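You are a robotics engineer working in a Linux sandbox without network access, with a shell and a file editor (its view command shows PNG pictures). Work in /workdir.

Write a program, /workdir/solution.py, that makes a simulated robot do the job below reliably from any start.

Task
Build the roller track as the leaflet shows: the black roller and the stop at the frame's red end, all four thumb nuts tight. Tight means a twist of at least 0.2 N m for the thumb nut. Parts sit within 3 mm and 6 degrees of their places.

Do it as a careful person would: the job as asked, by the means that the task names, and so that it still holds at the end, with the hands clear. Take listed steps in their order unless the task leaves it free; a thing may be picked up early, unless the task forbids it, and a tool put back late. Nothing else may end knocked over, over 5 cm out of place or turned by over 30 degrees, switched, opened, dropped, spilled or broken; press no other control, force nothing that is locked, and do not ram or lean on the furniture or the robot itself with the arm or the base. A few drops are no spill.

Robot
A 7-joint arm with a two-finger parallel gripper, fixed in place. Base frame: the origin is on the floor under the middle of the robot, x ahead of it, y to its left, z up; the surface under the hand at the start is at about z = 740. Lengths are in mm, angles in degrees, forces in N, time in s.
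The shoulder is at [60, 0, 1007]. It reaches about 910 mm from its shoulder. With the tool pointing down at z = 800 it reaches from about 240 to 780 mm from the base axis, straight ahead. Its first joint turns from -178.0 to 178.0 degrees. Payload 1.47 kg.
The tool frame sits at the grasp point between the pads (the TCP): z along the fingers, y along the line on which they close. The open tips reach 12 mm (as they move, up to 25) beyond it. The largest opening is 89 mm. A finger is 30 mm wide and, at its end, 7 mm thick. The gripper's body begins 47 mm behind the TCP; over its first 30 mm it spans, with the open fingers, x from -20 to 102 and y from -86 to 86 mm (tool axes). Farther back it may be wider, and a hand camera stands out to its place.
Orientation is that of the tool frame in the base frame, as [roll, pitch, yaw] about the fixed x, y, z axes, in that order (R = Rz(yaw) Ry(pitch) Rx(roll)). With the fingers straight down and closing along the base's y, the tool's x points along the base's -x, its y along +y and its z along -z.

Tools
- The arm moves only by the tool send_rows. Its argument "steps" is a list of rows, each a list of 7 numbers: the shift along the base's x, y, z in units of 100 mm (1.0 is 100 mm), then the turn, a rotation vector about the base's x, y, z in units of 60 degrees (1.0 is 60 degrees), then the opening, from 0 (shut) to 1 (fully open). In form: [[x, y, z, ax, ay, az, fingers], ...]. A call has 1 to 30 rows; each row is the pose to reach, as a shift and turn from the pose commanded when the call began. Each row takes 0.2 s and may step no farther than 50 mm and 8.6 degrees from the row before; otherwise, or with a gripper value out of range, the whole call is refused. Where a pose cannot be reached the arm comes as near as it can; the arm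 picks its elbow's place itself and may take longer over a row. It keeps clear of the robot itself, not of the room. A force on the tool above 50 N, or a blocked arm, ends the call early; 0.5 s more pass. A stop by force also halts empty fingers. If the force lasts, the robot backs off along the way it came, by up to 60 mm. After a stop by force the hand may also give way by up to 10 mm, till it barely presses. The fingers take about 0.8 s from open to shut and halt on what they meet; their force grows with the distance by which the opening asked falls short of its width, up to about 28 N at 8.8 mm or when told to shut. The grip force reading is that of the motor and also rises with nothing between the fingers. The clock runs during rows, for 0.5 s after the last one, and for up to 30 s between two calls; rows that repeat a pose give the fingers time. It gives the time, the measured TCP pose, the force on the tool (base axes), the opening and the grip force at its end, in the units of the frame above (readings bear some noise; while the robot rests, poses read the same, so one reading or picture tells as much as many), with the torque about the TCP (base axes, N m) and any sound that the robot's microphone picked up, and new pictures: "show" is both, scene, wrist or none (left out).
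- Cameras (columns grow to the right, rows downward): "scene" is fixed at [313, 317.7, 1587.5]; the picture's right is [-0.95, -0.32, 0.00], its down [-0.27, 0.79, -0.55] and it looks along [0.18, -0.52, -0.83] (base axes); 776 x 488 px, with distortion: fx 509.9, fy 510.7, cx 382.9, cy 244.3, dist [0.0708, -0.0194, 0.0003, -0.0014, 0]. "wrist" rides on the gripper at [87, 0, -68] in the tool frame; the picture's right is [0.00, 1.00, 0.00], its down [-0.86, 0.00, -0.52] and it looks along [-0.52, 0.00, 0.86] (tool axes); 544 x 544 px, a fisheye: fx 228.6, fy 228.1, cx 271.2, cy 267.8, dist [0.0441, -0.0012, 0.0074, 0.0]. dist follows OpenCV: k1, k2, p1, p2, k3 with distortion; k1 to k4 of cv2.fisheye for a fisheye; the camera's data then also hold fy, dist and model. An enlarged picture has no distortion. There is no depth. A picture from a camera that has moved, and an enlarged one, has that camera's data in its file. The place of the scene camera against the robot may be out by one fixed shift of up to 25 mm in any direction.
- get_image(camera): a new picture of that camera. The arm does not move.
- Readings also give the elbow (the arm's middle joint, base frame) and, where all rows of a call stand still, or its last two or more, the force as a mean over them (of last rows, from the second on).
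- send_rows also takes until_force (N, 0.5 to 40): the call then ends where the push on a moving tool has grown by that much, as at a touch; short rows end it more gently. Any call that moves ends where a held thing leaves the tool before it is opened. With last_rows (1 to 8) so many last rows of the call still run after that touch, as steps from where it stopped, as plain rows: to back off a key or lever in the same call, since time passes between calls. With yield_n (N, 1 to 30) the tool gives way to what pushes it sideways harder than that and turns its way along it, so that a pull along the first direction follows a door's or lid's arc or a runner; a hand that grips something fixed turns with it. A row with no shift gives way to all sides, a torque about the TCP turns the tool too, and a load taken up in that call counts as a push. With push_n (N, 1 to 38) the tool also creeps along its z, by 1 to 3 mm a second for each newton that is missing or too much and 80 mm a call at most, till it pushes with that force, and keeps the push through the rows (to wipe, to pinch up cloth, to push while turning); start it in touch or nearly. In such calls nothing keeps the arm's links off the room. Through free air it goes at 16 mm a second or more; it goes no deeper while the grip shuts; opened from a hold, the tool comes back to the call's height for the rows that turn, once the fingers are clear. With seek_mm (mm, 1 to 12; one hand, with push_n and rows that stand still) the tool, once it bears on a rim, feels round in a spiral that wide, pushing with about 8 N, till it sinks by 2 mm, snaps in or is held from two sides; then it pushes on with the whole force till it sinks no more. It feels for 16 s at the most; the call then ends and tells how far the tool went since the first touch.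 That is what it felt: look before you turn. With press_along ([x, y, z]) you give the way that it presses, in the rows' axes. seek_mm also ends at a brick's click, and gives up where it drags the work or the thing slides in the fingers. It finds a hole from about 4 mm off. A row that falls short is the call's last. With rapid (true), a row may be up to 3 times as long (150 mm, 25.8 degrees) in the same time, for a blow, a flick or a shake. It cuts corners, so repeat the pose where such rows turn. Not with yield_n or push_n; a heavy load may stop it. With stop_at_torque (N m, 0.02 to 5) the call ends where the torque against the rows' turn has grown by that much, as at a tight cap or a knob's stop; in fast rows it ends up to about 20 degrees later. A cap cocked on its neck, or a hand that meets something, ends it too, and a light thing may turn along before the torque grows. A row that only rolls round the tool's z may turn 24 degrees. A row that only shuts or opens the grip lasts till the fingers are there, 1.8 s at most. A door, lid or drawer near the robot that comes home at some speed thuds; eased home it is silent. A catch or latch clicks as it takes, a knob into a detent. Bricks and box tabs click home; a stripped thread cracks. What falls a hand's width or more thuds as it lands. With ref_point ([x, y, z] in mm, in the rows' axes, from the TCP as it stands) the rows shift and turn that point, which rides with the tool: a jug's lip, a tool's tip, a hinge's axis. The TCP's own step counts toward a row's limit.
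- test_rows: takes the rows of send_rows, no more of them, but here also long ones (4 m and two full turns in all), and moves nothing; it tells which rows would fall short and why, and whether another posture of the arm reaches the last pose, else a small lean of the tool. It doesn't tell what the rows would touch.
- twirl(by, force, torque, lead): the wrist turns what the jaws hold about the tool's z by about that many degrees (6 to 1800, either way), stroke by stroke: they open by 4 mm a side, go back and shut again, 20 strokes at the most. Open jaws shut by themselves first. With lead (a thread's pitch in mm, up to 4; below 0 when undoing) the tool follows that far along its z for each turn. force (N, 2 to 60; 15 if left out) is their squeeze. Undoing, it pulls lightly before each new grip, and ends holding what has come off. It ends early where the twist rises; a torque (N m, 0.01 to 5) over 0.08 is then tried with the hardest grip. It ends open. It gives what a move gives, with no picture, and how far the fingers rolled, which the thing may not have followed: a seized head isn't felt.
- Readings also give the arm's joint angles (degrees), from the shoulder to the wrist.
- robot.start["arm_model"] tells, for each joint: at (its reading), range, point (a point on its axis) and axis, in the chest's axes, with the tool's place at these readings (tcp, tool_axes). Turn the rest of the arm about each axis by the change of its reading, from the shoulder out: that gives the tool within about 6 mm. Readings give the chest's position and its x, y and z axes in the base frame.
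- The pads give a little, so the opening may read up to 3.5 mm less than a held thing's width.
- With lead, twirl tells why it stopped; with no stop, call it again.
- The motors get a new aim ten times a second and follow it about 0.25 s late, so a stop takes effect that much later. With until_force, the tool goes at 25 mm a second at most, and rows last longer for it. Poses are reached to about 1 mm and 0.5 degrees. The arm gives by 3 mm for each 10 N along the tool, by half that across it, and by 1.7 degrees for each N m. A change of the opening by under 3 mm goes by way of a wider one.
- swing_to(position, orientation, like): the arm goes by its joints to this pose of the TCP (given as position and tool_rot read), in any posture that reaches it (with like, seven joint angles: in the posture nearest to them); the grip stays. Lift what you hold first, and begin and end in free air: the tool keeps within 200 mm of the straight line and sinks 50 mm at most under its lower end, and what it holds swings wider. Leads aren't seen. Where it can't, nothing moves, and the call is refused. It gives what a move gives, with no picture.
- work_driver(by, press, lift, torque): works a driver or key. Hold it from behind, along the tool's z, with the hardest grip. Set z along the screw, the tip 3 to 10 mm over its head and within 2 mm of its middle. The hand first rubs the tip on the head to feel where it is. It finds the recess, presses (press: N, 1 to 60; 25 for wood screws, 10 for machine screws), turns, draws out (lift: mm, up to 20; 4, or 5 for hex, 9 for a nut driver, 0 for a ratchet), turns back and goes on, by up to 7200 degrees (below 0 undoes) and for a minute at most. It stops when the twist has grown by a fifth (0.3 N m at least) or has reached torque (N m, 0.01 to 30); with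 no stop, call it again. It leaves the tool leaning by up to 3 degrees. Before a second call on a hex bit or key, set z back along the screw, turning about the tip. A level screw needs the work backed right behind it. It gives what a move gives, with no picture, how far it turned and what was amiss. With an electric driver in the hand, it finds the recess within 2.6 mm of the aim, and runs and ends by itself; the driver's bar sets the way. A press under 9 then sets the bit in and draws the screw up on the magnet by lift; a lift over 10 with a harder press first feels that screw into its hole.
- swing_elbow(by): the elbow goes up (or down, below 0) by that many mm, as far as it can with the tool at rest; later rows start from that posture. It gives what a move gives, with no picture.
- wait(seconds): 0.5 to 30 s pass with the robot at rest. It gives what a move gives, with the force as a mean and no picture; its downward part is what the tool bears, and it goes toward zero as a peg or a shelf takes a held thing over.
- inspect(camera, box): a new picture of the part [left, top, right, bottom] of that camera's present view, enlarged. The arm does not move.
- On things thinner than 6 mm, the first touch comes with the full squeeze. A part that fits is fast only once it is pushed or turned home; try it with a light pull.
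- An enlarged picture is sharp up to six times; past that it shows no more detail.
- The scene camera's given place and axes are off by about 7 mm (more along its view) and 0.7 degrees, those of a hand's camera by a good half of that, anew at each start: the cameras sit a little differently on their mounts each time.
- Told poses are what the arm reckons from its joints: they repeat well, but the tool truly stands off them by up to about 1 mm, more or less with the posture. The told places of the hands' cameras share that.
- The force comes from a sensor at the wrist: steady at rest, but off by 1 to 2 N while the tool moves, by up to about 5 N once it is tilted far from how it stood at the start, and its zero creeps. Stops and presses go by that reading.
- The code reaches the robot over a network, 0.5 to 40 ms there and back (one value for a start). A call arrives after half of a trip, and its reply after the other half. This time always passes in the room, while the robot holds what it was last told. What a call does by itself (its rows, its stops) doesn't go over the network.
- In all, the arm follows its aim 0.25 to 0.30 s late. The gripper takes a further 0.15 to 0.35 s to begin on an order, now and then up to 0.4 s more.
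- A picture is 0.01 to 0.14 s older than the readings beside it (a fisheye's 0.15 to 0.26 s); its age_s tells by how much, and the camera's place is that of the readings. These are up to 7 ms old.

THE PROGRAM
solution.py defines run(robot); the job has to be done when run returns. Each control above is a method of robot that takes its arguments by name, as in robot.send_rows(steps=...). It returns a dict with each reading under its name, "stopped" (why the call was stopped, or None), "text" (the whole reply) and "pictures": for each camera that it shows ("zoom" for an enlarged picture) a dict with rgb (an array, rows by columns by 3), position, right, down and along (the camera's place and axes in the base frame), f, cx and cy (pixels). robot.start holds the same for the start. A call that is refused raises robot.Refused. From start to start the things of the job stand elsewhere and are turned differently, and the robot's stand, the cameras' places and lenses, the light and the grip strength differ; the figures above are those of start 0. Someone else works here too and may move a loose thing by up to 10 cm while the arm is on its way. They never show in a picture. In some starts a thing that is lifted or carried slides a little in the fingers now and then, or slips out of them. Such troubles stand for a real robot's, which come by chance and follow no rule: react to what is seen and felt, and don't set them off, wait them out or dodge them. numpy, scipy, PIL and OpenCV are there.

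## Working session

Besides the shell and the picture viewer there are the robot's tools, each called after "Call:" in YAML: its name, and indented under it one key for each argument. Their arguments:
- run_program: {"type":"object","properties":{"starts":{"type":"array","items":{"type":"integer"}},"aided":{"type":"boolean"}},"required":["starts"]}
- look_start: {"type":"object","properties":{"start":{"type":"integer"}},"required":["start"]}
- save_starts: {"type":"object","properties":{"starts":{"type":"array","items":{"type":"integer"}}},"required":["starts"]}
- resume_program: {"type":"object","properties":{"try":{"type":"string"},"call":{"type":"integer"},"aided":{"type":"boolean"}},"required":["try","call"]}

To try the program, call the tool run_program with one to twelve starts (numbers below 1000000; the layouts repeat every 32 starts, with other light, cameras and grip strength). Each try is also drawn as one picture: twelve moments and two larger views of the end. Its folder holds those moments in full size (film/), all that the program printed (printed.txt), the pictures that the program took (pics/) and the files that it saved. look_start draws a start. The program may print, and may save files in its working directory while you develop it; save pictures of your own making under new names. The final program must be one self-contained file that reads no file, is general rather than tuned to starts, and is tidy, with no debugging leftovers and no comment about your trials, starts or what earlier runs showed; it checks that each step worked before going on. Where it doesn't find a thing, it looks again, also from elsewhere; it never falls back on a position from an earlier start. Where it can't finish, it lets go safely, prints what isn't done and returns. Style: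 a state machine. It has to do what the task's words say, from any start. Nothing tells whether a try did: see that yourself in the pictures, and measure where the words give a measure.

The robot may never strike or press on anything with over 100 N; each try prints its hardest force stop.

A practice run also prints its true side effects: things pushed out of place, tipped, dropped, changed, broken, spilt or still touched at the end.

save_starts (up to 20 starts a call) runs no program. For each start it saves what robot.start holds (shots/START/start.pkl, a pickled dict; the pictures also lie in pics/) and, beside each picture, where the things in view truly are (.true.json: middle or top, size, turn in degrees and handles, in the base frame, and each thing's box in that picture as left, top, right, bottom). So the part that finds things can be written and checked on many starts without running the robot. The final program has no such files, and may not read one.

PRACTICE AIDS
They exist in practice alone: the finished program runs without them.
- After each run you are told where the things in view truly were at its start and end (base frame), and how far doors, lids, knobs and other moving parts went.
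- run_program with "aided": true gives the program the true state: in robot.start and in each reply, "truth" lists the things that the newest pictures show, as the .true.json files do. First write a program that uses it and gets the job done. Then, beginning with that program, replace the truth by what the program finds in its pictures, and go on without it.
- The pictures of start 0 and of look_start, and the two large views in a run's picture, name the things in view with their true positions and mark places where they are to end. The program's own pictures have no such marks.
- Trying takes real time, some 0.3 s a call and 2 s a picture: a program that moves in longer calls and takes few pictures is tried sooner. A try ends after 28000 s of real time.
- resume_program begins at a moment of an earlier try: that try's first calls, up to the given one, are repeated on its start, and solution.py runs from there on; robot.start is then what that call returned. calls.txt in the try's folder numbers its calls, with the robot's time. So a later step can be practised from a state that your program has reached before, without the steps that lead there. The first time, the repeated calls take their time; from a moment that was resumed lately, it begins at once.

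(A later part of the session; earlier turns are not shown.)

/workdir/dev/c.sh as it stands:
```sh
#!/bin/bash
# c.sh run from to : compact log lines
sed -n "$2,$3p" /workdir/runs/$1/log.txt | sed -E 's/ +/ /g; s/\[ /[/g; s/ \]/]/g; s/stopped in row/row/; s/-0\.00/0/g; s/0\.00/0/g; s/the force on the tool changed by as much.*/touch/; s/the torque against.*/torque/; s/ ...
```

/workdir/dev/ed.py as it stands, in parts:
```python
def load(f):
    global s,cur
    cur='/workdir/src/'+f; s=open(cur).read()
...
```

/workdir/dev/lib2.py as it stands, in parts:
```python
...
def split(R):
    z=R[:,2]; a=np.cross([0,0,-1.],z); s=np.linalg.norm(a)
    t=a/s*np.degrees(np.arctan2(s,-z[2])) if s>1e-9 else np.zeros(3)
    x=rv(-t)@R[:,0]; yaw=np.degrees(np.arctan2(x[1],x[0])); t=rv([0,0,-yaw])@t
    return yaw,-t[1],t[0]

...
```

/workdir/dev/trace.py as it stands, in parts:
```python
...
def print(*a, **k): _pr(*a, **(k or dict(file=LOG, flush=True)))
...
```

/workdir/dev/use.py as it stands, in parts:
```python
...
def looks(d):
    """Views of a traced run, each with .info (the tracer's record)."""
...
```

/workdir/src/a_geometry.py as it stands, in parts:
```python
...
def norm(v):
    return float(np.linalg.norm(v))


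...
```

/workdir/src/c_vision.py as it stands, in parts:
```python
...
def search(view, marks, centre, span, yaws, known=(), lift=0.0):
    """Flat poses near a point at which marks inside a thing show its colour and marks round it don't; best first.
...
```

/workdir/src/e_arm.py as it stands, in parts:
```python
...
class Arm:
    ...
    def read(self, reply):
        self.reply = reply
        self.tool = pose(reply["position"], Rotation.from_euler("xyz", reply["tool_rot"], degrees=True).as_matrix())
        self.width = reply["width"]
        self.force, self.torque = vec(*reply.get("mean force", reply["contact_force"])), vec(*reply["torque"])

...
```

View /workdir/v/a.png

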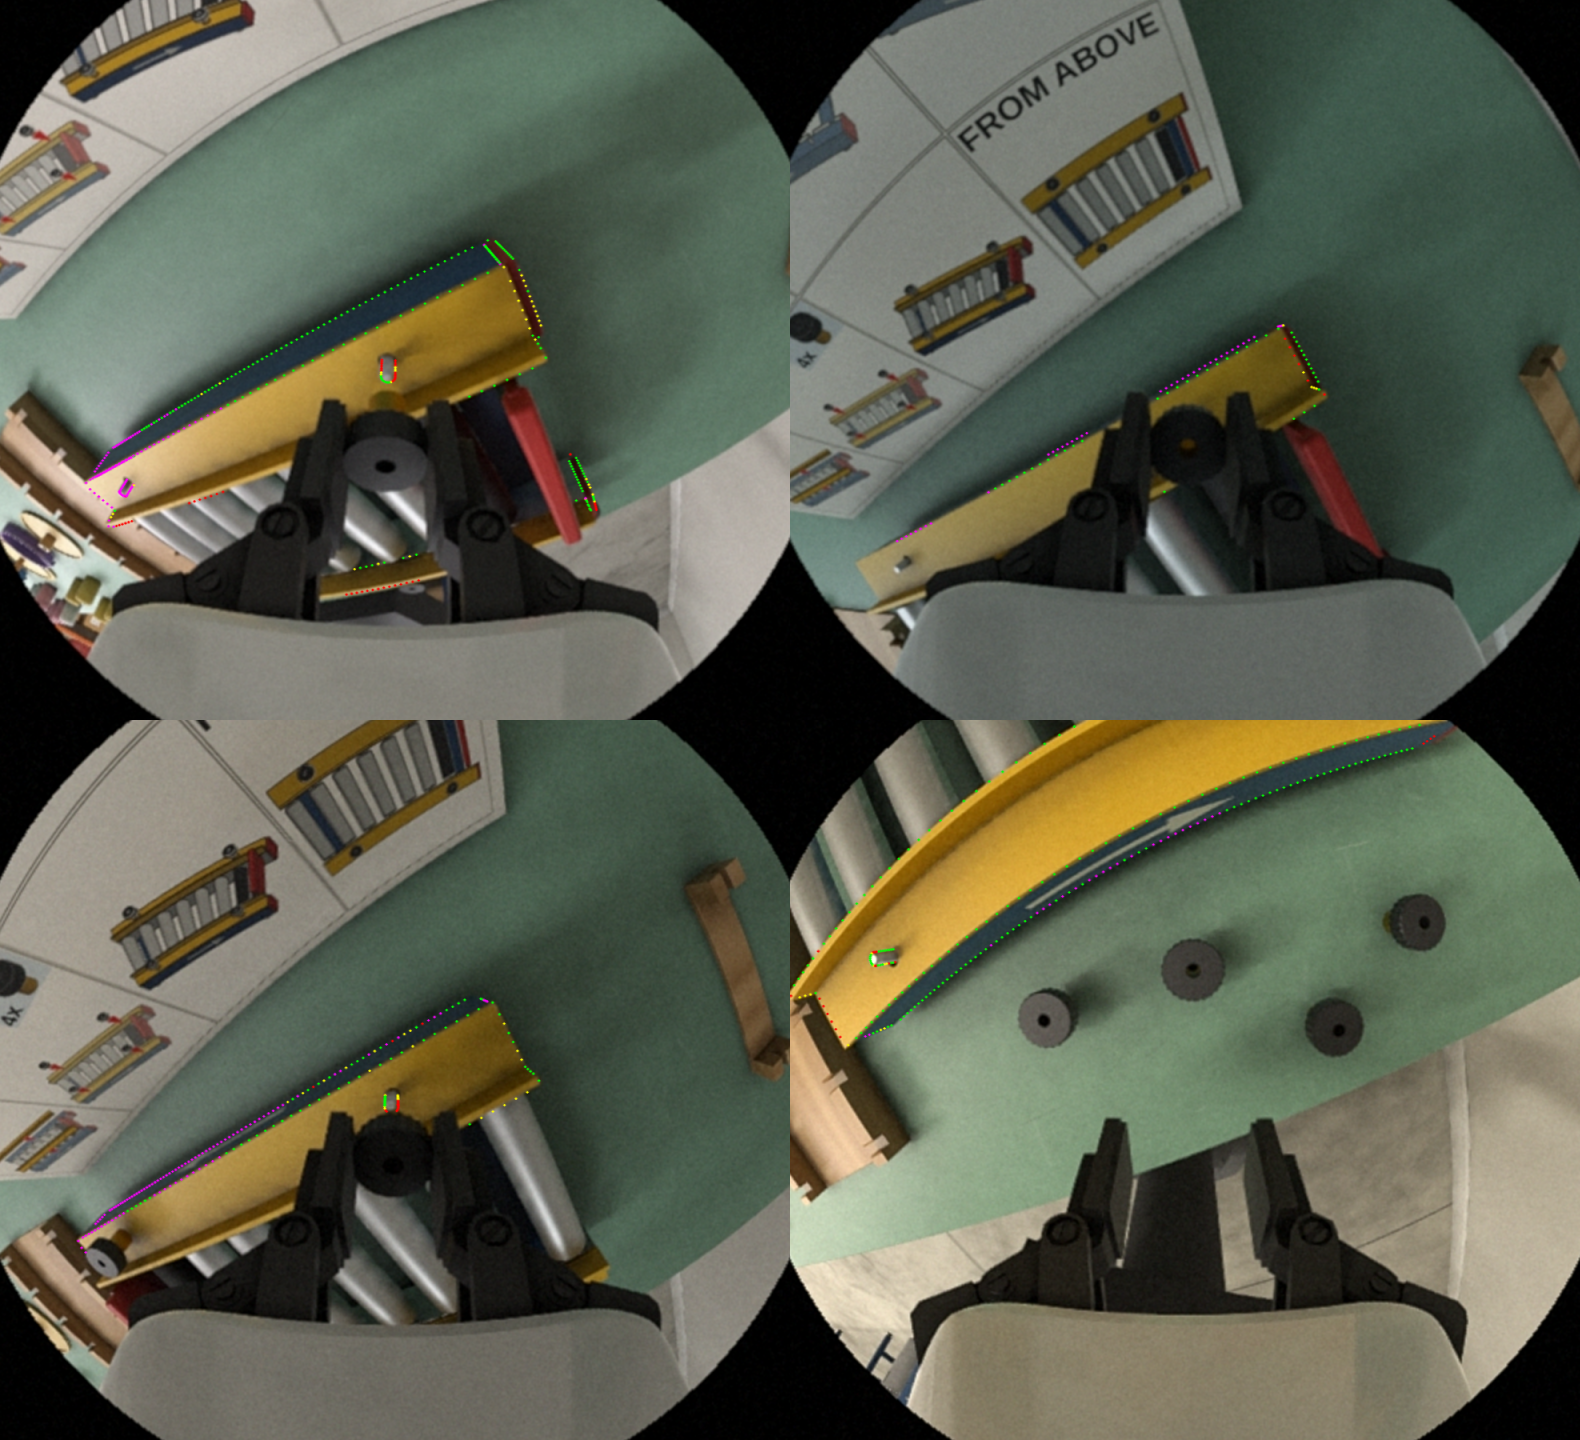

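```bash
cd /workdir; W=240 dev/c.sh 019_start5 580 612; echo; sed -n 590p runs/019_start5/log.txt | cut -c1-300; echo; W=240 dev/c.sh 019_start11 262 298;  W=240 dev/c.sh 019_start5 238 250
```

```text
 #362 t710.3 n1 [403.4 -335.2 838.7] [15.9 -0.1 -0.] e [0.1 -1.2 0.3] F [4.6 -4.2 -1.] T [0.01 0.17 0.07] w 26.6 23.8 S412 
 #363 t712.3 n1 [403.1 -335.2 838.6] [15.8 -0.1 -0.] e [-0.2 -1.2 0.2] F [1.8 -0.9 -0.6] T [0.1 0.19 0.] w 36.0 0.0 S411 
 #364 t714.0 n5 rapid=True [403.8 -335.4 838.7] [76. -0.1 0.1] e [0.1 0.1 -0.5] F [1. -0.2 -0.9] T [0.02 0.15 -0.01] w 36.0 0.1 S412 
 #365 t715.4 n2 [403.3 -335.8 869.4] [75.9 -0.1 0.1] e [-0.4 -0.3 0.2] F [1. -0.2 -0.6] T [-0.01 0.22 -0.01] w 36.0 0.1 S419 
== approach | nut near rail at the plain end 
 #366 t720.2 n19 [351.7 -385.2 838.9] [-52.7 0.1 -0.1] e [-0.1 -0. -0.] F [1.5 -0.8 -1.1] T [0.1 0.21 -0.01] w 42.1 0.0 S414 
 #367 LOOK 49
 parts 0.2s (352.1 -385.6 740.0 | 0 0 -0.06)
== take | nut near rail at the plain end 
 #368 t721.7 n1 [351.9 -385.8 814.8] [-52.7 0.1 -0.1] e [-0.2 -0.1 -0.1] F [1.5 -0.7 -1.2] T [0.05 0.21 0.] w 42.1 0.0 S411 
 #369 t724.0 n8 until_for=8 [351.8 -386.3 785.2] [-52.6 0.2 0.1] e [-0.3 -0.6 6.3] F [0.3 -0.8 0.7] T [0.15 0.12 0.04] w 42.1 0.0 S408 STOP row 8: touch
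!! SETBACK the fingers met something on the way to the part
Setback at nut near rail at the plain end: the fingers met something on the way to the part.
== recover | nut near rail at the plain end 
 #370 t725.7 n1 [351.7 -385.6 785.4] [-53.1 0.2 0.2] e [-0.1 0.7 0.2] F [1.3 -0.6 -0.9] T [0.04 0.21 0.01] w 36.0 0.0 S407 
 #371 t726.9 n3 [352.5 -385.2 835.3] [-53.1 0.2 0.2] e [0.7 1.1 0.1] F [1.2 -0.7 -0.6] T [0.09 0.17 0.] w 36.0 0.0 S414 
== hunt | nut near rail at the plain end 
 #372 t728.7 n4 [322. -344.4 889.3] [-53.2 10.6 -0.] e [0.4 0.9 -0.7] F [1.2 -0.3 -0.9] T [0.07 0.15 -0.02] w 36.0 0.1 S332 
 #373 LOOK 50
 fit track q0.75 s199 (500.9 -226.0 739.5 | -0.01 -0.05 -90.24) moved (0.1 0.6 -0.5 | -0.01 -0.05 -0.01) 0.2s
 parts 0.2s (352.0 -385.3 740.0 | 0 0 -0.06)
== approach | nut near rail at the plain end 
 #374 t731.4 n4 [352.5 -385.3 839.] [-53.2 0.2 -0.1] e [0.5 0. 0.1] F [1.6 -0.8 -1.5] T [0.07 0.22 -0.01] w 42.1 0.0 S414 
 #375 LOOK 51
 parts 0.2s (352.0 -385.1 740.0 | 0 0 -0.04)
== take | nut near rail at the plain end 
 #376 t732.8 n1 [351.4 -384.7 814.9] [-52.7 -0.3 0.] e [-0.6 0.4 -0.] F [1.6 -0.5 -1.4] T [0.05 0.24 0.] w 42.1 0.0 S412 
 #377 t735.1 n8 until_for=8 [351.8 -385.5 785.1] [-52.6 -0.3 0.2] e [-0.2 -0.4 6.2] F [0.3 -0.2 -0.1] T [0.04 0.11 0.03] w 42.1 0.0 S410 STOP row 8: touch
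!! SETBACK the fingers met something on the way to the part
Setback at nut near rail at the plain end: the fingers met something on the way to the part.
== recover | nut near rail at the plain end 
 #378 t736.3 n1 [352. -384.8 785.4] [-52.6 0.2 0.2] e [0.2 0.7 0.3] F [1.1 -0.5 -0.6] T [0.04 0.21 0.] w 35.6 0.0 S407 
 #379 t737.5 n3 [351.9 -384.3 835.2] [-52.6 0.3 0.2] e [0.1 1.2 0.1] F [1.4 0. -1.3] T [-0.01 0.21 -0.01] w 35.6 0.1 S412 

  #369 t724.0 n8 until_for=8 [ 351.8 -386.3  785.2] [-52.6   0.2   0.1] e [-0.3 -0.6  6.3] F [ 0.3 -0.8  0.7] T [0.15 0.12 0.04] w 42.1 0.0 q [-18  24 -35 125  22  38 -16] S408 STOP stopped in row 8: the force on the tool changed by as much as was asked; the commanded pos 

 #133 LOOK 33
 fit track q0.93 s226 (339.3 545.5 738.5 | 0.01 -0.04 -0.89) moved (1.1 -0.9 -1.5 | 0.01 -0.04 0.12) 0.1s
 fit RAIL q0.99 s88 (340.9 621.9 788.5 | 0.03 -0.04 -1.06) moved (0.4 1.4 0.0 | 0.02 0 -0.17) 0.0s
 fit RAIL q0.70 s43 (342.1 619.9 796.4 | 0.07 4.10 -0.14) moved (1.7 -0.5 -0.0 | 0 -0.02 0.75) 0.0s
 fit RAIL q0.58 s45 (339.1 619.5 796.4 | 0.08 -4.19 -2.01) moved (-1.3 -0.9 -0.0 | -0.02 0.02 -1.11) 0.0s
 fit RAIL q0.45 s20 (338.7 618.0 804.5 | 0.02 -0.04 -1.34) moved (-1.7 -2.5 -0.0 | 0.01 0.01 -0.45) 0.0s
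== approach | near rail 
 #134 t231.2 n16 [735.1 415.7 830.7] [90.7 15. -27.9] e [0. 0.3 -0.1] F [0.9 -0.2 -0.9] T [0.04 0.06 0.05] w 15.8 0.0 S600 
 #135 LOOK 34
 parts 1.9s (771.1 449.2 740.0 | 0 0 90.64)
== take | near rail 
 #136 t235.5 n1 [744.4 429.5 810.4] [90.7 15. -28.] e [-0.3 -0.4 0.8] F [1. -0. -0.9] T [0.01 -0.01 0.02] w 15.8 0.1 S615 
 #137 t237.7 n8 until_for=8 [761.5 429.5 778.] [90.7 15. -27.9] e [-0.1 -0.6 0.2] F [1.1 -0.5 -0.6] T [0.07 0.12 0.09] w 15.8 0.2 S632 
 #138 t239.1 n1 [761.4 430.1 779.5] [90.4 15.3 -28.2] e [-0.2 0. 1.7] F [0.6 0. 0.3] T [0.01 0.13 -0.06] w 6.8 21.6 S631 
!! SETBACK the fingers didn't close on the part
Setback at near rail: the fingers didn't close on the part.
== recover | near rail held (-19.0 0.0 34.8 | 180 -15.00 0)
 #139 t240.2 n1 [761.5 430. 777.4] [90.6 14.7 -28.3] e [-0.1 -0.1 -0.4] F [0.5 -0.1 -0.] T [0.05 0.04 0.05] w 14.0 0.1 S632 
 #140 t241.6 n3 [761.1 430. 827.1] [90.6 14.7 -28.3] e [-0.5 -0.1 -0.7] F [0.6 -0.1 -1.1] T [0.05 0. 0.04] w 14.0 0.1 S629 
== hunt | near rail 
 #141 t244.9 n12 [718.7 403.9 889.3] [31.4 24.9 -0.1] e [-0.1 -0.1 -0.7] F [0.5 -0.4 -0.7] T [0.09 0.01 0.04] w 14.0 0.1 S604 
 #142 LOOK 35
 fit track q0.75 s67 (336.1 547.2 739.5 | -0.02 -0.03 -0.62) moved (-3.2 1.6 -0.5 | -0.02 -0.03 0.27) 0.1s
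 parts 2.4s (772.4 450.1 740.0 | 0 0 91.36)
== approach | near rail 
 #143 t253.5 n12 [734.9 415.5 830.6] [91.2 15. -28.1] e [-0.4 0.3 -0.2] F [0.8 -0.4 -0.7] T [0.07 0.08 0.08] w 15.8 0.1 S599 
 #144 LOOK 36
 parts 2.0s (772.8 449.4 740.0 | 0 0 91.33)
== take | near rail 
 #145 t257.9 n1 [746.9 414.6 809.1] [91.2 15. -28.1] e [-0.1 -0.2 -0.5] F [1. -0.1 -0.9] T [0.05 0.04 0.05] w 15.8 0.1 S609 
 #146 t260.1 n8 until_for=8 [764. 415.1 779.] [91.2 15. -28.1] e [0.1 -0.1 1.2] F [0.8 -0.1 -0.7] T [0.03 0.06 0.05] w 15.8 0.1 S626 
 #147 t261.2 n1 [764.3 415.5 780.] [90.9 15.2 -27.9] e [0.4 0.3 2.2] F [0.6 0.1 0.1] T [0.07 0.12 -0.04] w 6.5 21.5 S626 
!! SETBACK the fingers didn't close on the part
Setback at near rail: the fingers didn't close on the part.
== recover | near rail held (-34.0 0.0 34.8 | 180 -15.00 0)
 #148 t262.6 n1 [763.9 414.6 778.3] [91.5 15.1 -28.] e [0. -0.6 0.5] F [0.6 -0.1 -0.2] T [0.06 0.02 0.05] w 14.0 0.0 S626 
 #149 t263.8 n3 [763.4 414.8 827.7] [91.5 15.1 -28.] e [-0.5 -0.4 -0.1] F [0.7 -0.1 -0.7] T [0.02 0.05 0.04] w 14.0 0.0 S623 
 fit STOP q0.93 s84 (501.2 -377.4 776.2 | -0.26 4.56 -0.91) moved (-0.6 1.5 -0.0 | -0.21 -0.02 -0.87) 0.0s
 fit STOP q0.70 s59 (504.0 -377.2 776.4 | -0.31 -4.45 0.72) moved (2.2 1.7 -0.0 | -0.26 0.02 0.76) 0.0s
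 fit STOP q0.89 s80 (502.1 -375.4 782.2 | -0.51 0.07 0.37) moved (0.3 3.5 -0.0 | -0.53 0.01 0.41) 0.0s
== approach | far rail 
 #121 t205.4 n7 [479.5 -479.9 831.8] [1.2 0.1 -0.1] e [0. 0.9 0.1] F [0.5 -0.5 -1.1] T [0.02 0.08 0.] w 15.8 0.0 S565 
 #122 LOOK 31
 parts 2.8s (479.3 -481.1 740.0 | 0 0 0.92) (433.0 -544.8 740.0 | 0 0 1.20)
== take | far rail 
 #123 t209.4 n1 [479. -481.1 807.4] [0.7 0.1 -0.2] e [-0.3 0. -0.3] F [0.7 -0.6 -0.9] T [0.06 0.07 0.] w 15.8 0.1 S563 
 #124 t211.6 n8 until_for=8 [479.6 -481.3 772.2] [0.7 0.1 -0.2] e [0.3 -0.2 0.5] F [0.4 -0.1 -1.] T [0.02 0.06 0.] w 15.8 0.0 S562 
 #125 t212.9 n1 [479.6 -481.4 772.2] [0.7 -0.1 0.3] e [0.3 -0.3 0.5] F [0.6 -0.1 -0.9] T [0.02 0.08 -0.01] w 0.0 18.6 S564 
!! SETBACK the fingers didn't close on the part
Setback at far rail: the fingers didn't close on the part.
```

```bash
cd /workdir; W=220 dev/c.sh 019_start7 226 300; python3 - <<'E'
import pickle
L=pickle.load(open('/workdir/runs/019_start5/looks.pkl','rb'))
for k in (31,32,33): print(k,[(t['name'],t['centre'],t['yaw']) for t in L[k]['truth'] if 'rail' in t['name']])
E
```

```text
 #112 t198.6 n14 [485.8 -592.1 866.6] [4.3 14.8 0.1] e [-0.1 0.2 0.6] F [0.1 0.1 -0.1] T [0.01 -0.04 0.01] w 29.4 0.1 S630 
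 #113 LOOK 30
 parts 0.4s (488.8 -592.0 747.0 | 0 0 4.19)
== take | stop in slot 8 
 #114 t200.3 n1 [485.4 -591.7 841.5] [4.3 14.8 -0.1] e [0.1 0.6 -0.5] F [0.1 -0.1 -0.3] T [-0.01 -0.02 0.] w 29.4 0.2 S625 
 #115 t202.4 n8 until_for=8 [484.9 -593. 806.] [4.2 14.8 -0.1] e [-0.4 -0.7 0.] F [0. 0. 0.2] T [-0.01 0. 0.01] w 29.4 0.1 S624 
 #116 t203.8 n1 [485.1 -592.8 805.9] [4.3 14.8 -0.1] e [-0.2 -0.5 -0.1] F [0.1 0.2 0.2] T [0. 0.04 0.01] w 12.2 27.8 S624 
 #117 t204.9 n3 [485.2 -592.4 836.6] [4.3 14.8 -0.1] e [-0.1 -0.1 0.6] F [0. -0.3 -0.4] T [0.03 0. 0.01] w 12.2 28.1 S625 
== align | stop in slot 8 held (-3.5 0.0 59.0 | 180 -15.00 0)
 #118 t209.5 n18 [539. -23.5 855.1] [-11.7 14.9 -0.1] e [-0.4 -0.1 0.1] F [0.6 -0.2 -0.9] T [0. 0.02 0.] w 12.2 27.9 S350 
 #119 LOOK 31
 held STOP q1.00 s49 (542.8 -24.8 796.1 | -0.08 0.10 -11.73) moved (0.6 -0.4 -0.0 | 0.02 0 -0.01) 0.1s
 fit track q0.94 s326 (511.9 -175.4 740.2 | 0.10 0.10 78.27) moved (-0.4 -0.5 0.2 | 0.10 0.10 0.02) 0.1s
== insert | stop in slot 8 held (-4.1 0.4 59.0 | 179.98 -15.00 0.01)
 #120 t211.0 n2 [539.1 -23.5 845.2] [-11.7 14.9 -0.1] e [-0.3 -0.3 0.3] F [0.3 -0.1 -0.6] T [0.01 0. 0.01] w 12.2 27.1 S348 
 #121 t213.6 n10 yield_n=2 until_for=12 [540.4 -23.7 832.6] [-11.7 14.6 -0.1] e [1.1 -0.3 6.7] F [-0.5 0.2 1.] T [-0.01 -0.08 0.01] w 12.2 27.9 S349 STOP row 10: touch
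!! SETBACK the part doesn't go onto its seat
Setback at stop in slot 8: the part doesn't go onto its seat.
== recover | stop in slot 8 held (-4.1 0.4 59.0 | 179.98 -15.00 0.01)
 #122 t214.6 n2 [540.2 -23.6 852.] [-11.7 14.5 -0.1] e [-0.2 0.1 -0.6] F [0.2 -0.2 -0.4] T [0.03 0.03 0.01] w 12.2 27.7 S352 
== align | stop in slot 8 held (-4.1 0.4 59.0 | 179.98 -15.00 0.01)
 #123 t215.7 n1 [539.2 -23.8 854.4] [-11.7 14.9 0.2] e [-0.1 -0.5 -0.6] F [0. 0. -0.5] T [0. 0. 0.] w 12.2 27.8 S350 
 #124 LOOK 32
 held STOP q1.00 s49 (542.7 -25.1 795.4 | 0.22 0.10 -11.77) moved (-0.4 -0.3 -0.0 | 0.01 0 -0.01) 0.1s
 fit track q0.93 s320 (511.9 -175.5 740.2 | 0.11 0.06 78.26) moved (-0.1 -0.0 0.2 | 0.11 0.06 -0.01) 0.1s
== insert | stop in slot 8 held (-3.8 0.7 59.0 | 179.97 -15.00 0.03)
 #125 t217.2 n2 [539.7 -22.8 844.7] [-11.8 15.1 -0.2] e [-0.2 0.4 -0.3] F [0.3 -0. -0.4] T [0.01 0.02 0.01] w 12.2 28.2 S348 
 #126 t219.7 n10 yield_n=2 until_for=12 [540.7 -23.2 832.3] [-11.8 14.7 -0.2] e [0.9 -0.2 6.3] F [-0.3 0.4 0.1] T [-0.02 0. 0.01] w 12.2 27.5 S349 STOP row 10: touch
!! SETBACK the part doesn't go onto its seat
Setback at stop in slot 8: the part doesn't go onto its seat.
== recover | stop in slot 8 held (-3.8 0.7 59.0 | 179.97 -15.00 0.03)
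 #127 t220.7 n2 [540.6 -23.3 851.6] [-11.8 14.6 -0.2] e [-0.1 -0.1 -0.7] F [-0.1 -0.1 -0.5] T [0.03 -0.02 0.01] w 12.2 27.9 S352 
== align | stop in slot 8 held (-3.8 0.7 59.0 | 179.97 -15.00 0.03)
 #128 t221.8 n1 [539.9 -23.6 854.8] [-11.8 15.1 0.1] e [0.2 -0.4 -0.2] F [0.2 0. -0.4] T [0.02 0.03 0.01] w 12.2 27.5 S350 
 #129 LOOK 33
 held STOP q0.90 s42 (543.6 -24.7 795.8 | 0.12 -0.10 -11.74) moved (-0.0 0.3 -0.0 | 0 0 0.05) 0.1s
 fit track q0.93 s322 (511.8 -175.2 740.4 | 0.11 0.09 78.21) moved (0.2 0.1 0.4 | 0.11 0.09 -0.05) 0.1s
== insert | stop in slot 8 held (-3.7 0.4 59.0 | 179.97 -15.00 -0.03)
 #130 t223.4 n2 [540.4 -23.2 845.3] [-11.9 14.6 -0.2] e [0.4 0. 0.2] F [0.2 0.1 -0.5] T [-0.02 0.02 0.] w 12.2 28.1 S351 
 #131 t226.0 n10 yield_n=2 until_for=12 [541. -22.9 832.3] [-11.8 14.7 -0.2] e [0.8 0.3 6.2] F [-0.5 0.2 1.8] T [0.04 0.05 0.01] w 12.2 28.1 S349 STOP row 10: touch
!! SETBACK the part doesn't go onto its seat
Setback at stop in slot 8: the part doesn't go onto its seat.
== recover | stop in slot 8 held (-3.7 0.4 59.0 | 179.97 -15.00 -0.03)
 #132 t226.9 n2 [540.7 -23.2 851.9] [-11.9 14.7 -0.2] e [-0.3 -0.3 -0.4] F [0.3 0. -0.5] T [0.01 0.05 0.] w 12.2 27.9 S352 
== put_down | stop in slot 8 held (-3.7 0.4 59.0 | 179.97 -15.00 -0.03)
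 #133 t231.3 n17 [484.7 -592.3 840.4] [4.1 15.2 0.1] e [-0.4 -0.4 0.4] F [0.2 -0.1 -0.8] T [-0.02 -0.02 -0.01] w 12.2 27.8 S625 
 #134 t232.4 n1 [485.1 -591.9 819.3] [4.1 15.2 0.1] e [0. 0. -0.7] F [0.1 -0.2 -0.7] T [0.01 0.04 0.01] w 12.2 28.1 S623 
 #135 t234.5 n9 yield_n=2 until_for=4 [485.3 -591.9 809.3] [4.1 14.7 -0.] e [0.2 0. 7.3] F [-0.1 -0.1 1.] T [0.02 0.11 0.01] w 12.2 28.2 S623 STOP row 8: touch
 #136 t235.6 n1 [485.3 -591.9 809.3] [4.1 14.8 0.] e [0. 0. 0.] F [0.2 -0.1 0.6] T [-0.01 0.03 0.] w 30.1 0.0 S623 
 #137 t237.2 n3 [485.5 -592. 854.2] [4.1 14.8 0.] e [0.2 -0.1 -0.1] F [-0.1 -0. 0.3] T [0. 0. 0.] w 30.1 0.0 S627 
== hunt | stop in slot 8 
 #138 t240.1 n10 [459.6 -551.4 890.9] [-54. 25.2 -0.3] e [0.2 0.1 0.9] F [-0.1 0.2 0.5] T [0.03 0. 0.01] w 30.1 0.0 S513 
 #139 LOOK 34
 fit track q1.00 s41 (510.7 -173.3 739.4 | 0.01 -0.02 78.87) moved (1.7 1.5 -0.6 | 0.01 -0.02 0.66) 0.0s
 parts 0.4s (489.1 -591.9 747.0 | 0 0 4.16)
== approach | stop in slot 8 
 #140 t243.8 n10 [485.8 -592.1 865.9] [3.9 15.1 0.3] e [0.1 0. -0.1] F [0.2 0.2 0.2] T [-0.03 0.05 -0.01] w 30.1 0.1 S629 
 #141 LOOK 35
 parts 0.3s (489.4 -591.5 747.0 | 0 0 4.07)
== take | stop in slot 8 
 #142 t245.4 n1 [486.1 -591.2 841.9] [3.9 15.1 0.3] e [0.2 0.5 -0.1] F [0.4 -0.1 0.1] T [-0.01 0. -0.01] w 30.1 0.1 S626 
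 #143 t247.5 n8 until_for=8 [485.5 -592.4 805.2] [4.4 15.2 -0.1] e [-0.4 -0.7 -0.8] F [0.4 0. 0.1] T [0. 0.05 0.01] w 30.1 0.1 S623 
 #144 t248.9 n1 [485.7 -592.4 805.5] [4.4 14.8 -0.3] e [-0.2 -0.7 -0.5] F [0.2 -0.1 0.2] T [0.01 0.02 0.] w 12.2 28.1 S623 
 #145 t250.0 n3 [485.9 -592.2 836.4] [4.4 14.7 -0.3] e [-0. -0.5 0.4] F [0.2 0. -0.5] T [0. 0.03 -0.01] w 12.2 27.8 S625 
== align | stop in slot 8 held (-3.5 0.0 59.0 | 180 -15.00 0)
 #146 t254.6 n18 [539.6 -24.3 854.5] [-11.6 14.8 -0.2] e [-0.3 -0.5 -0.5] F [0.5 -0.2 -0.7] T [0.03 0.01 0.01] w 12.2 27.6 S351 
 #147 LOOK 36
 held STOP q0.86 s38 (542.8 -25.7 795.5 | -0.17 0.20 -11.60) moved (0.2 -0.5 -0.0 | 0.02 0 -0.05) 0.0s
 fit track q0.93 s324 (511.8 -175.2 739.6 | 0.12 0.10 78.24) moved (0.0 0.1 -0.4 | 0.12 0.10 0.03) 0.1s
== insert | stop in slot 8 held (-3.7 0.5 59.0 | 179.98 -15.00 0.06)
 #148 t256.0 n2 [540.3 -23. 844.6] [-11.6 14.8 -0.2] e [0.4 0.1 0.3] F [0.2 0. -0.5] T [0. 0.01 0.] w 12.2 27.8 S350 
 #149 t258.6 n10 yield_n=2 until_for=12 [540.8 -23.5 828.6] [-11.5 14.9 -0.1] e [0.7 -0.5 3.3] F [-1. 1.3 6.9] T [-0.02 0.1 -0.02] w 12.2 28.1 S348 
== release | stop in slot 8 held (-3.7 0.5 59.0 | 179.98 -15.00 0.06)
 #150 t260.1 n1 [540.7 -23.4 828.6] [-11.6 14.9 -0.2] e [-0.1 0.1 3.3] F [-0.1 0.2 0.3] T [-0.01 -0.03 0.] w 22.1 0.0 S348 
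== check | stop in slot 8 
31 [('guide rail', [480.0, -464.0, 750.0], 1.0), ('guide rail', [433.0, -527.0, 750.0], 1.0)]
32 [('guide rail', [410.0, -433.0, 750.0], 2.0), ('guide rail', [433.0, -527.0, 750.0], 1.0)]
33 [('guide rail', [410.0, -433.0, 750.0], 2.0), ('guide rail', [433.0, -527.0, 750.0], 1.0)]
```

```bash
cd /workdir; W=200 dev/c.sh 019_start2 315 385
```

```text
== release | nut far rail at the red end held (-0.5 0.0 38.9 | -180 0 0)
 #158 t280.7 n1 [572.6 -350.6 839.3] [-40.7 1.2 0.1] e [-0.1 -0.1 0.] F [0. -0.3 -0.2] T [0.04 0. -0.01] w 36.4 0.0 S545 
== check | nut far rail at the red end 
 #159 t282.4 n4 [571.9 -350.4 898.2] [-40.1 0.1 -0.3] e [-0.5 0.2 -0.1] F [-0.3 -0.2 0.1] T [0.05 -0.03 -0.01] w 36.4 0.1 S561 
 #160 LOOK 39
 fit track q0.69 s212 (497.2 -226.0 738.7 | 0.03 -0.02 -100.18) moved (0.0 -0.2 -1.3 | 0.03 -0.02 -0.08) 0.2s
 fit NUT q0.97 s84 (573.9 -351.5 801.0 | -0.26 0.18 -100.18) moved (0.0 1.6 2.2 | -0.29 0.20 0) 0.0s
 fit NUT q0.95 s82 (573.6 -351.2 800.4 | -0.17 0.18 -100.18) moved (-0.2 1.4 7.6 | -0.20 0.20 0) 0.0s
== screw_on | nut far rail at the red end 
 strokes Strokes(centre=array([572.28, -351.2 , 800.]), pitch=0, first=np.float64(85.56747568845063), last=np.float64(-154.43252431154937))
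 #161 t287.6 n19 [572.3 -351. 868.6] [85.5 -0.1 -0.] e [0. 0.2 0.2] F [-0.2 -0.4 -0.2] T [0.04 -0.06 -0.01] w 36.4 0.1 S555 
 #162 t289.3 n6 until_for=8 [572.2 -351.5 839.6] [85.5 -0.1 0.1] e [-0.1 -0.3 0.4] F [-0.6 -0.4 -0.1] T [0.05 -0.07 -0.01] w 36.4 0.1 S551 
 #163 t290.7 n1 [573.4 -351.3 839.4] [85.5 -0.2 -0.1] e [1.1 -0.1 0.2] F [1.5 -0.9 -0.1] T [0.01 -0.05 -0.01] w 26.8 27.9 S551 
 #164 t293.8 n13 rapid=True stop_at_t=0.12 [573.7 -351. 838.5] [-154.6 -0.2 0.3] e [1.3 0.2 0.1] F [4. -1.6 0.7] T [0.1 -0.01 0.01] w 26.8 28.1 S550 
 #165 t295.4 n1 [573.6 -351. 838.5] [-154.8 -0.2 0.2] e [1.2 0.2 0.1] F [0.4 -0.5 0.1] T [0.05 -0.01 -0.02] w 35.6 0.0 S550 
 #166 t298.7 n13 rapid=True [572.5 -351.7 838.9] [85.8 0.1 0.] e [0.1 -0.5 -0.3] F [-0.2 0.2 0.4] T [-0.03 -0.01 -0.02] w 35.6 0.0 S551 
 #167 t300.1 n1 [573.4 -351.4 839.5] [85.9 0.1 -0.2] e [1. -0.2 0.3] F [1.4 -0.8 0.3] T [0.04 -0.08 0.01] w 26.8 28.3 S551 
 #168 t303.2 n13 rapid=True stop_at_t=0.12 [573.9 -351.1 838.3] [-154.4 -0.3 0.3] e [1.4 0.2 -0.1] F [4.5 -2.4 0.1] T [0.04 -0.03 0.01] w 26.8 27.5 S550 
 #169 t304.8 n1 [573.9 -351.1 838.3] [-154.6 -0.3 0.3] e [1.4 0.2 -0.1] F [0.2 -0.5 -0.1] T [0.04 -0.01 -0.01] w 35.6 0.0 S550 
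 #170 t308.2 n13 rapid=True [573. -351. 839.3] [85.7 -0.2 -0.] e [0.5 0.3 0.1] F [-0.6 -0.5 0.] T [0.07 -0.07 -0.01] w 35.6 0.1 S551 
 #171 t309.5 n1 [573.5 -352.1 839.3] [85.8 -0.2 -0.2] e [1. -0.8 0.1] F [1.2 -1. -0.] T [0. -0.07 -0.01] w 26.8 27.7 S551 
 #172 t312.6 n13 rapid=True stop_at_t=0.12 [574. -351. 838.6] [-154.6 -0.1 0.1] e [1.3 0.3 0.2] F [4.1 -1.7 0.3] T [0.02 -0.01 -0.01] w 26.8 28.1 S551 
 #173 t314.2 n1 [574. -351. 838.6] [-154.8 -0.1 0.1] e [1.3 0.3 0.2] F [0.1 -0.4 0.2] T [0.03 -0.07 -0.02] w 35.6 0.1 S551 
 #174 t317.6 n13 rapid=True [572.6 -351.4 839.2] [85.5 -0.3 0.1] e [-0.1 -0.1 -0.] F [-0.4 -0.4 0.] T [0.05 -0.06 -0.01] w 35.6 0.1 S551 
 #175 t318.7 n1 [573.5 -351.3 838.9] [85.5 -0.3 -0.1] e [0.8 0. -0.3] F [0.7 -0.7 -0.1] T [0.02 -0.11 -0.01] w 26.8 28.2 S551 
 #176 t322.1 n13 rapid=True stop_at_t=0.12 [573.9 -351.1 838.4] [-154.5 -0.2 0.1] e [1.2 0.3 -0.] F [4.8 -1.9 0.3] T [0.07 -0.01 0.02] w 26.8 27.9 S551 
 #177 t323.6 n1 [573.8 -351.2 838.3] [-154.6 -0.1 -0.] e [1.1 0.2 -0.1] F [0.2 -0.3 0.4] T [0.03 -0.04 -0.01] w 36.0 0.0 S552 
 #178 t327.0 n13 rapid=True [572.6 -351.7 838.5] [85.7 -0.2 -0.] e [-0.1 -0.3 -0.7] F [-0.1 -0.2 0.1] T [0.02 0.01 -0.01] w 36.0 0.2 S551 
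 #179 t328.3 n1 [573.4 -351.7 838.7] [85.8 -0.3 -0.2] e [0.7 -0.3 -0.5] F [1.2 -0.8 0.1] T [0.02 -0.11 0.] w 26.8 28.2 S550 
 #180 t331.6 n13 rapid=True stop_at_t=0.12 [573.9 -350.9 838.2] [-154.3 -0.2 0.] e [1.1 0.5 -0.2] F [4.2 -1.1 0.1] T [0.03 -0.01 0.02] w 26.8 27.5 S551 
 #181 t333.6 n1 [573.9 -350.9 838.2] [-154.3 -0.1 0.] e [1.1 0.5 -0.2] F [-0.1 0.1 0.2] T [0. -0.05 -0.01] w 36.0 0.1 S552 
 #182 t336.9 n13 rapid=True [572.9 -351.6 839.7] [85.7 -0.1 -0.] e [0.1 -0.2 0.5] F [-0.3 -0.1 0.3] T [0. -0.03 -0.01] w 36.0 0.0 S551 
 #183 t338.1 n1 [573.4 -351.7 838.9] [85.7 -0.1 -0.1] e [0.6 -0.3 -0.3] F [0.8 -0.6 0.2] T [0.01 -0.08 -0.01] w 26.8 27.9 S551 
 #184 t341.2 n13 rapid=True stop_at_t=0.12 [573.6 -351.3 838.2] [-154.3 -0.1 0.] e [0.7 0.1 -0.2] F [2.2 1.4 0.3] T [0.03 -0.07 -0.01] w 26.8 27.6 S552 
 #185 t342.6 n1 [573. -351.8 838.] [-154.4 -0.1 0.] e [0.1 -0.4 -0.4] F [0.5 0.4 0.3] T [0.05 0. -0.01] w 36.0 0.0 S551 
 #186 t345.9 n13 rapid=True [573.1 -351. 839.2] [85.6 -0. 0.1] e [0.2 0.4 -0.] F [-0.3 -0.2 0.2] T [0.01 -0.03 -0.01] w 36.0 0.0 S552 
 #187 t347.0 n1 [573.5 -351. 839.2] [85.6 0. 0.] e [0.6 0.4 -0.] F [0.6 -0.5 0.2] T [0.02 -0.04 -0.01] w 26.8 28.0 S552 
 #188 t350.2 n13 rapid=True stop_at_t=0.12 [573.3 -351.2 838.7] [-154.3 -0.2 0.2] e [0.3 0.2 0.3] F [0.3 0.1 0.4] T [0.07 -0.06 -0.01] w 26.8 27.8 S550 
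 #189 t351.3 n1 [573.1 -351.4 838.6] [-154.3 -0.2 0.2] e [0.1 0. 0.2] F [-0.2 -0.2 0.2] T [0.03 -0.04 0.] w 36.0 0.0 S550 
 #190 t354.7 n13 rapid=True [573.3 -351.4 839.4] [85.8 0.1 -0.2] e [0.3 0. 0.2] F [-0.1 -0.4 0.2] T [0.04 0. -0.01] w 36.0 0.1 S551 
 #191 t355.8 n1 [573.3 -351.8 839.7] [85.8 -0.4 0.] e [0.3 -0.4 0.5] F [0.5 -0.9 0.4] T [-0.01 -0.08 -0.02] w 26.8 27.9 S551 
 #192 t359.0 n13 rapid=True stop_at_t=0.12 [574. -351.2 839.1] [-154.5 -0.4 0.] e [1. 0.3 0.7] F [2.4 0.3 2.5] T [0.08 -0.03 -0.04] w 26.8 27.7 S551 
 #193 t360.1 n1 [573.2 -351.2 838.1] [-154.4 0.1 0.2] e [0.2 0.3 -0.3] F [0.5 -0.1 1.1] T [0.06 -0.03 -0.02] w 36.0 0.1 S551 
 #194 t363.5 n13 rapid=True [573.3 -351.5 838.9] [85.6 -0.1 0.2] e [0.3 -0. -0.3] F [-0.3 -0.5 0.5] T [0.06 -0.03 -0.01] w 36.0 0.0 S552 
 #195 t364.8 n1 [573.6 -351.4 838.9] [85.6 -0.1 0.2] e [0.6 0.1 -0.3] F [0.1 -0.4 0.3] T [0.02 -0.04 -0.01] w 26.8 27.7 S552 
 #196 t368.0 n13 rapid=True stop_at_t=0.12 [573.4 -351.4 838.3] [-154.4 -0.2 0.2] e [0.3 0.1 -0.1] F [-0.1 -0.4 0.2] T [0.04 0. -0.02] w 26.8 27.8 S550 
 #197 t369.1 n1 [573.4 -351.4 838.3] [-154.4 -0.2 0.2] e [0.3 0.1 -0.1] F [-0.2 -0.2 0.2] T [0.02 -0.02 -0.01] w 36.0 0.0 S550 
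 #198 t372.5 n13 rapid=True [572.7 -351.4 839.] [85.6 -0.1 -0.1] e [-0.4 0.1 -0.2] F [0. -0.5 0.6] T [0.07 0.01 -0.01] w 36.0 0.0 S551 
 #199 t373.6 n1 [573.4 -351.6 839.2] [85.6 -0.1 -0.2] e [0.3 -0.1 -0.] F [1.4 -1. 0.5] T [0.05 -0.01 -0.01] w 26.8 28.0 S551 
 #200 t374.6 n13 rapid=True stop_at_t=0.12 [573.2 -352.1 839.1] [71.8 0.1 -0.] e [0.1 -0.6 0.7] F [0.9 -1. 0.4] T [-0.09 0.09 -0.06] w 26.4 28.0 S552 STOP row 3: the torque grew by the amount asked; t
 #201 t375.7 n1 [573.2 -352. 839.] [71.8 0.1 -0.] e [0. 0.1 -0.1] F [0. -0.3 0.] T [-0.01 -0.01 -0.01] w 35.6 0.2 S552 
 #202 t376.9 n2 rapid=True [573.8 -351.5 838.9] [85.7 0.1 -0.] e [0.6 0. -0.3] F [-0.1 -0.5 0.3] T [0.06 0. -0.01] w 35.6 0.1 S552 
== tighten | nut far rail at the red end 
 #203 t378.0 n1 [573.5 -351.5 839.] [85.7 0.1 0.1] e [0.3 0. -0.2] F [-0.8 -0.2 0.4] T [0.07 -0.03 -0.02] w 27.2 27.7 S553 
 #204 t378.8 n1 [573.5 -351.4 839.] [78.7 0.1 0.1] e [1.8 -0.2 0.6] F [2.9 -1.6 0.6] T [0.07 0.13 0.17] w 27.2 28.2 S552 
 #205 t379.5 n1 [573.7 -350.5 838.8] [71.2 0. -0.3] e [2. 0.5 0.4] F [2.8 -1.3 0.3] T [0.02 -0.11 0.15] w 27.2 27.4 S550 
 #206 t380.3 n1 [574.1 -349.6 839.1] [63.7 0.2 -0.3] e [2.3 1.2 0.7] F [3.5 -1.1 0.] T [0.12 0.04 0.09] w 26.4 27.6 S550 
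 #207 t381.0 n1 [574.2 -349.9 839.1] [56.2 0.1 -0.2] e [2.3 0.8 0.7] F [2.7 -1.3 0.3] T [0.1 -0.16 0.18] w 26.4 28.0 S551 
 #208 t381.9 n1 [574.3 -350.1 839.1] [48.9 0.2 -0.3] e [2.3 0.4 0.7] F [2.1 -0.8 0.8] T [-0.1 -0.12 0.32] w 26.4 28.0 S550 
 #209 t382.6 n1 [574.6 -350. 839.] [41.6 0.4 -0.3] e [2.4 0.4 0.6] F [3.2 -1.5 0.4] T [-0.07 -0.14 0.38] w 26.8 28.7 S550 
 #210 t383.4 n1 [574.1 -350.6 838.9] [33.9 0.2 -0.3] e [1.8 -0.3 0.5] F [4.4 -3. 0.4] T [-0.03 -0.09 0.3] w 27.2 27.8 S550 
 #211 t384.1 n1 [573.6 -351. 838.9] [26.3 0.4 -0.3] e [1.1 -0.8 0.5] F [4.6 -4. 0.2] T [0.06 -0.05 0.19] w 27.2 27.9 S550 
 #212 t386.3 n1 [573.6 -351. 838.9] [26.2 0.5 -0.3] e [1.1 -0.8 0.5] F [0.2 -0.3 0.1] T [0.06 0.01 -0.01] w 36.0 0.0 S549 
 #213 t388.0 n5 rapid=True [573.2 -351. 839.] [85.6 0.2 -0.3] e [0. 0.5 -0.2] F [-0.2 -0.2 0.2] T [0.02 -0.01 -0.02] w 36.0 0.0 S551 
 #214 t389.4 n2 [573.1 -350.9 869.5] [85.6 0.1 -0.3] e [-0.1 0.6 0.3] F [-0.2 -0.2 0.] T [0.02 -0.01 -0.01] w 36.0 0.0 S556 
== approach | nut far rail at the plain end 
 #215 t394.4 n20 [292.3 -294.3 838.9] [-51.7 0. -0.1] e [-0.7 -0.3 -0.] F [0.3 -0.6 -0.3] T [0.03 0.01 -0.01] w 42.0 0.0 S309 
 #216 LOOK 40
 parts 0.2s (281.6 -432.0 740.0 | 0 0 -0.01) (293.4 -294.2 740.0 | 0 0 -0.08) (310.7 -365.2 740.0 | 0 0 -0.05)
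== take | nut far rail at the plain end 
 #217 t395.8 n1 [294.1 -294.3 814.7] [-51.7 0. -0.1] e [0.7 -0.1 -0.2] F [0.1 -0.4 -0.3] T [0.04 -0.01 -0.01] w 42.0 0.1 S305 
```

```bash
cd /workdir; cat > dev/nuts.py <<'E'
import sys,glob,re
import numpy as np
for d in sorted(glob.glob(f'/workdir/runs/{sys.argv[1]}_start*'),key=lambda s:int(s.split('start')[-1])):
    L=open(d+'/log.txt').read().split('\n'); st=None; rows=[]
    for l in L:
        if l.startswith('== '):
            if st=='tighten': print(d.split('/')[-1][4:],head,'turn %.0f n%d Fmax %.1f grip %.0f |'%(turn,n,fm,g),' '.join(rows))
            st=l.split()[1]; rows=[]
            if st=='screw_on': turn=0;n=0;fm=0;y=None
        if l.strip().startswith('strokes'):
            m=re.search(r'pitch=(\d+).*first=np.float64\((.*?)\).*last=np.float64\((.*?)\)',l)
            if m: head='p%s span%.0f'%(m[1],float(m[2])-float(m[3])); first=float(m[2])
        m=re.search(r'\] \[(.*?)\] e \[.*?\] F \[(.*?)\] T \[(.*?)\] w (\S+) (\S+)',l)
        if not m: continue
        a,F,T=[np.array(m[k].split(),float) for k in (1,2,3)]
        if st=='screw_on' and 'stop_at_t' in l: turn+=(first-a[0]+5)%360-5; n+=1; fm=max(fm,np.hypot(*F[:2])); g=float(m[5])
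        if st=='tighten': rows.append('%.0f'%(100*T[2]) if float(m[4])<30 else '.')
E
python3 dev/nuts.py 019; grep -hio 'crack[a-z ]*\|thud[a-z ]*\|click[a-z ]*' runs/019_*/log.txt | sort | uniq -c
```

```text
Traceback (most recent call last):
  File "/workdir/dev/nuts.py", line 15, in <module>
    a,F,T=[np.array(m[k].split(),float) for k in (1,2,3)]
           ~~~~~~~~^^^^^^^^^^^^^^^^^^^^
ValueError: could not convert string to float: ']'
```

```bash
cd /workdir; sed -i 's/m=re.search(r.\\\] \\\[(.\*?)\\\] e/m=re.search(r'"'"'\\] \\[([^][]*)\\] e/' dev/nuts.py; grep -n "m=re.search" dev/nuts.py; python3 dev/nuts.py 019
```

```text
11:            m=re.search(r'pitch=(\d+).*first=np.float64\((.*?)\).*last=np.float64\((.*?)\)',l)
13:        m=re.search(r'\] \[([^][]*)\] e \[.*?\] F \[(.*?)\] T \[(.*?)\] w (\S+) (\S+)',l)
start2 p0 span240 turn 2174 n10 Fmax 5.2 grip 28 | -2 17 15 9 18 32 38 30 19 . . .
start2 p0 span240 turn 2181 n10 Fmax 3.5 grip 28 | -3 22 18 10 23 31 33 24 13 . . .
start2 p0 span240 turn 2174 n10 Fmax 3.8 grip 28 | -1 18 12 20 35 40 28 22 7 . . .
start2 p0 span240 turn 2177 n10 Fmax 3.2 grip 28 | -3 19 15 21 24 30 33 21 14 . . .
start3 p0 span240 turn 2169 n10 Fmax 2.7 grip 28 | -1 12 21 24 36 27 16 3 31 . . .
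start5 p0 span240 turn 2170 n10 Fmax 3.8 grip 24 | -1 8 20 27 35 25 17 4 30 . . .
start5 p0 span240 turn 2177 n10 Fmax 5.7 grip 23 | 1 15 10 22 31 33 23 14 10 . . .
start5 p0 span240 turn 2181 n10 Fmax 3.5 grip 23 | 2 23 19 11 16 34 28 21 7 . . .
start6 p10 span130 turn 2167 n17 Fmax 5.3 grip 28 | 3 10 20 25 35 27 16 11 27 . . .
start6 p0 span240 turn 2171 n10 Fmax 4.3 grip 28 | 0 10 22 30 34 32 19 15 31 . . .
start6 p0 span240 turn 2170 n10 Fmax 3.8 grip 28 | 2 10 16 28 36 34 26 16 20 . . .
start6 p0 span240 turn 2174 n10 Fmax 3.1 grip 28 | 1 16 17 8 22 32 39 29 17 . . .
start7 p0 span240 turn 2162 n9 Fmax 4.2 grip 28 | 2 15 21 31 30 22 13 22 27 . . .
start7 p0 span240 turn 2187 n10 Fmax 6.0 grip 28 | 3 23 34 19 -1 15 28 23 11 . . .
start7 p0 span240 turn 2172 n10 Fmax 3.7 grip 28 | 0 16 20 17 4 23 29 32 23 . . .
start7 p0 span240 turn 2176 n10 Fmax 2.1 grip 27 | 0 13 18 12 12 27 23 29 18 . . .
```

```bash
cd /workdir; cat > dev/twist.py <<'E'
import sys,glob,pickle,numpy as np
for d in sorted(glob.glob(f'/workdir/runs/{sys.argv[1]}_start*'),key=lambda s:int(s.split('start')[-1])):
    L=pickle.load(open(d+'/looks.pkl','rb')); out=[]
    for k,l in enumerate(L):
        if l['state']=='check' and 'nut' in l['step']:
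            ns=[t for t in l['truth'] if 'thumb' in t['name'] and 813<t['centre'][2]<817]
            if not ns: continue
            t=ns[0]
            later=[u for m in L[k+1:] for u in m['truth'] or [] if 'thumb' in u['name'] and u['centre'][2]<811 and np.linalg.norm(np.subtract(u['centre'],t['centre']))<25]
            if later: out.append('%.0f'%((t['yaw']-later[-1]['yaw']+90)%360-90))
    print(d.split('/')[-1],out)
E
python3 dev/twist.py 019
```

```text
019_start0 []
019_start2 ['30', '36', '34']
019_start3 ['31']
019_start5 ['26', '29', '31']
019_start6 ['32', '32', '34', '30']
019_start7 ['29', '32', '32', '35']
019_start11 []
019_start23 []
```

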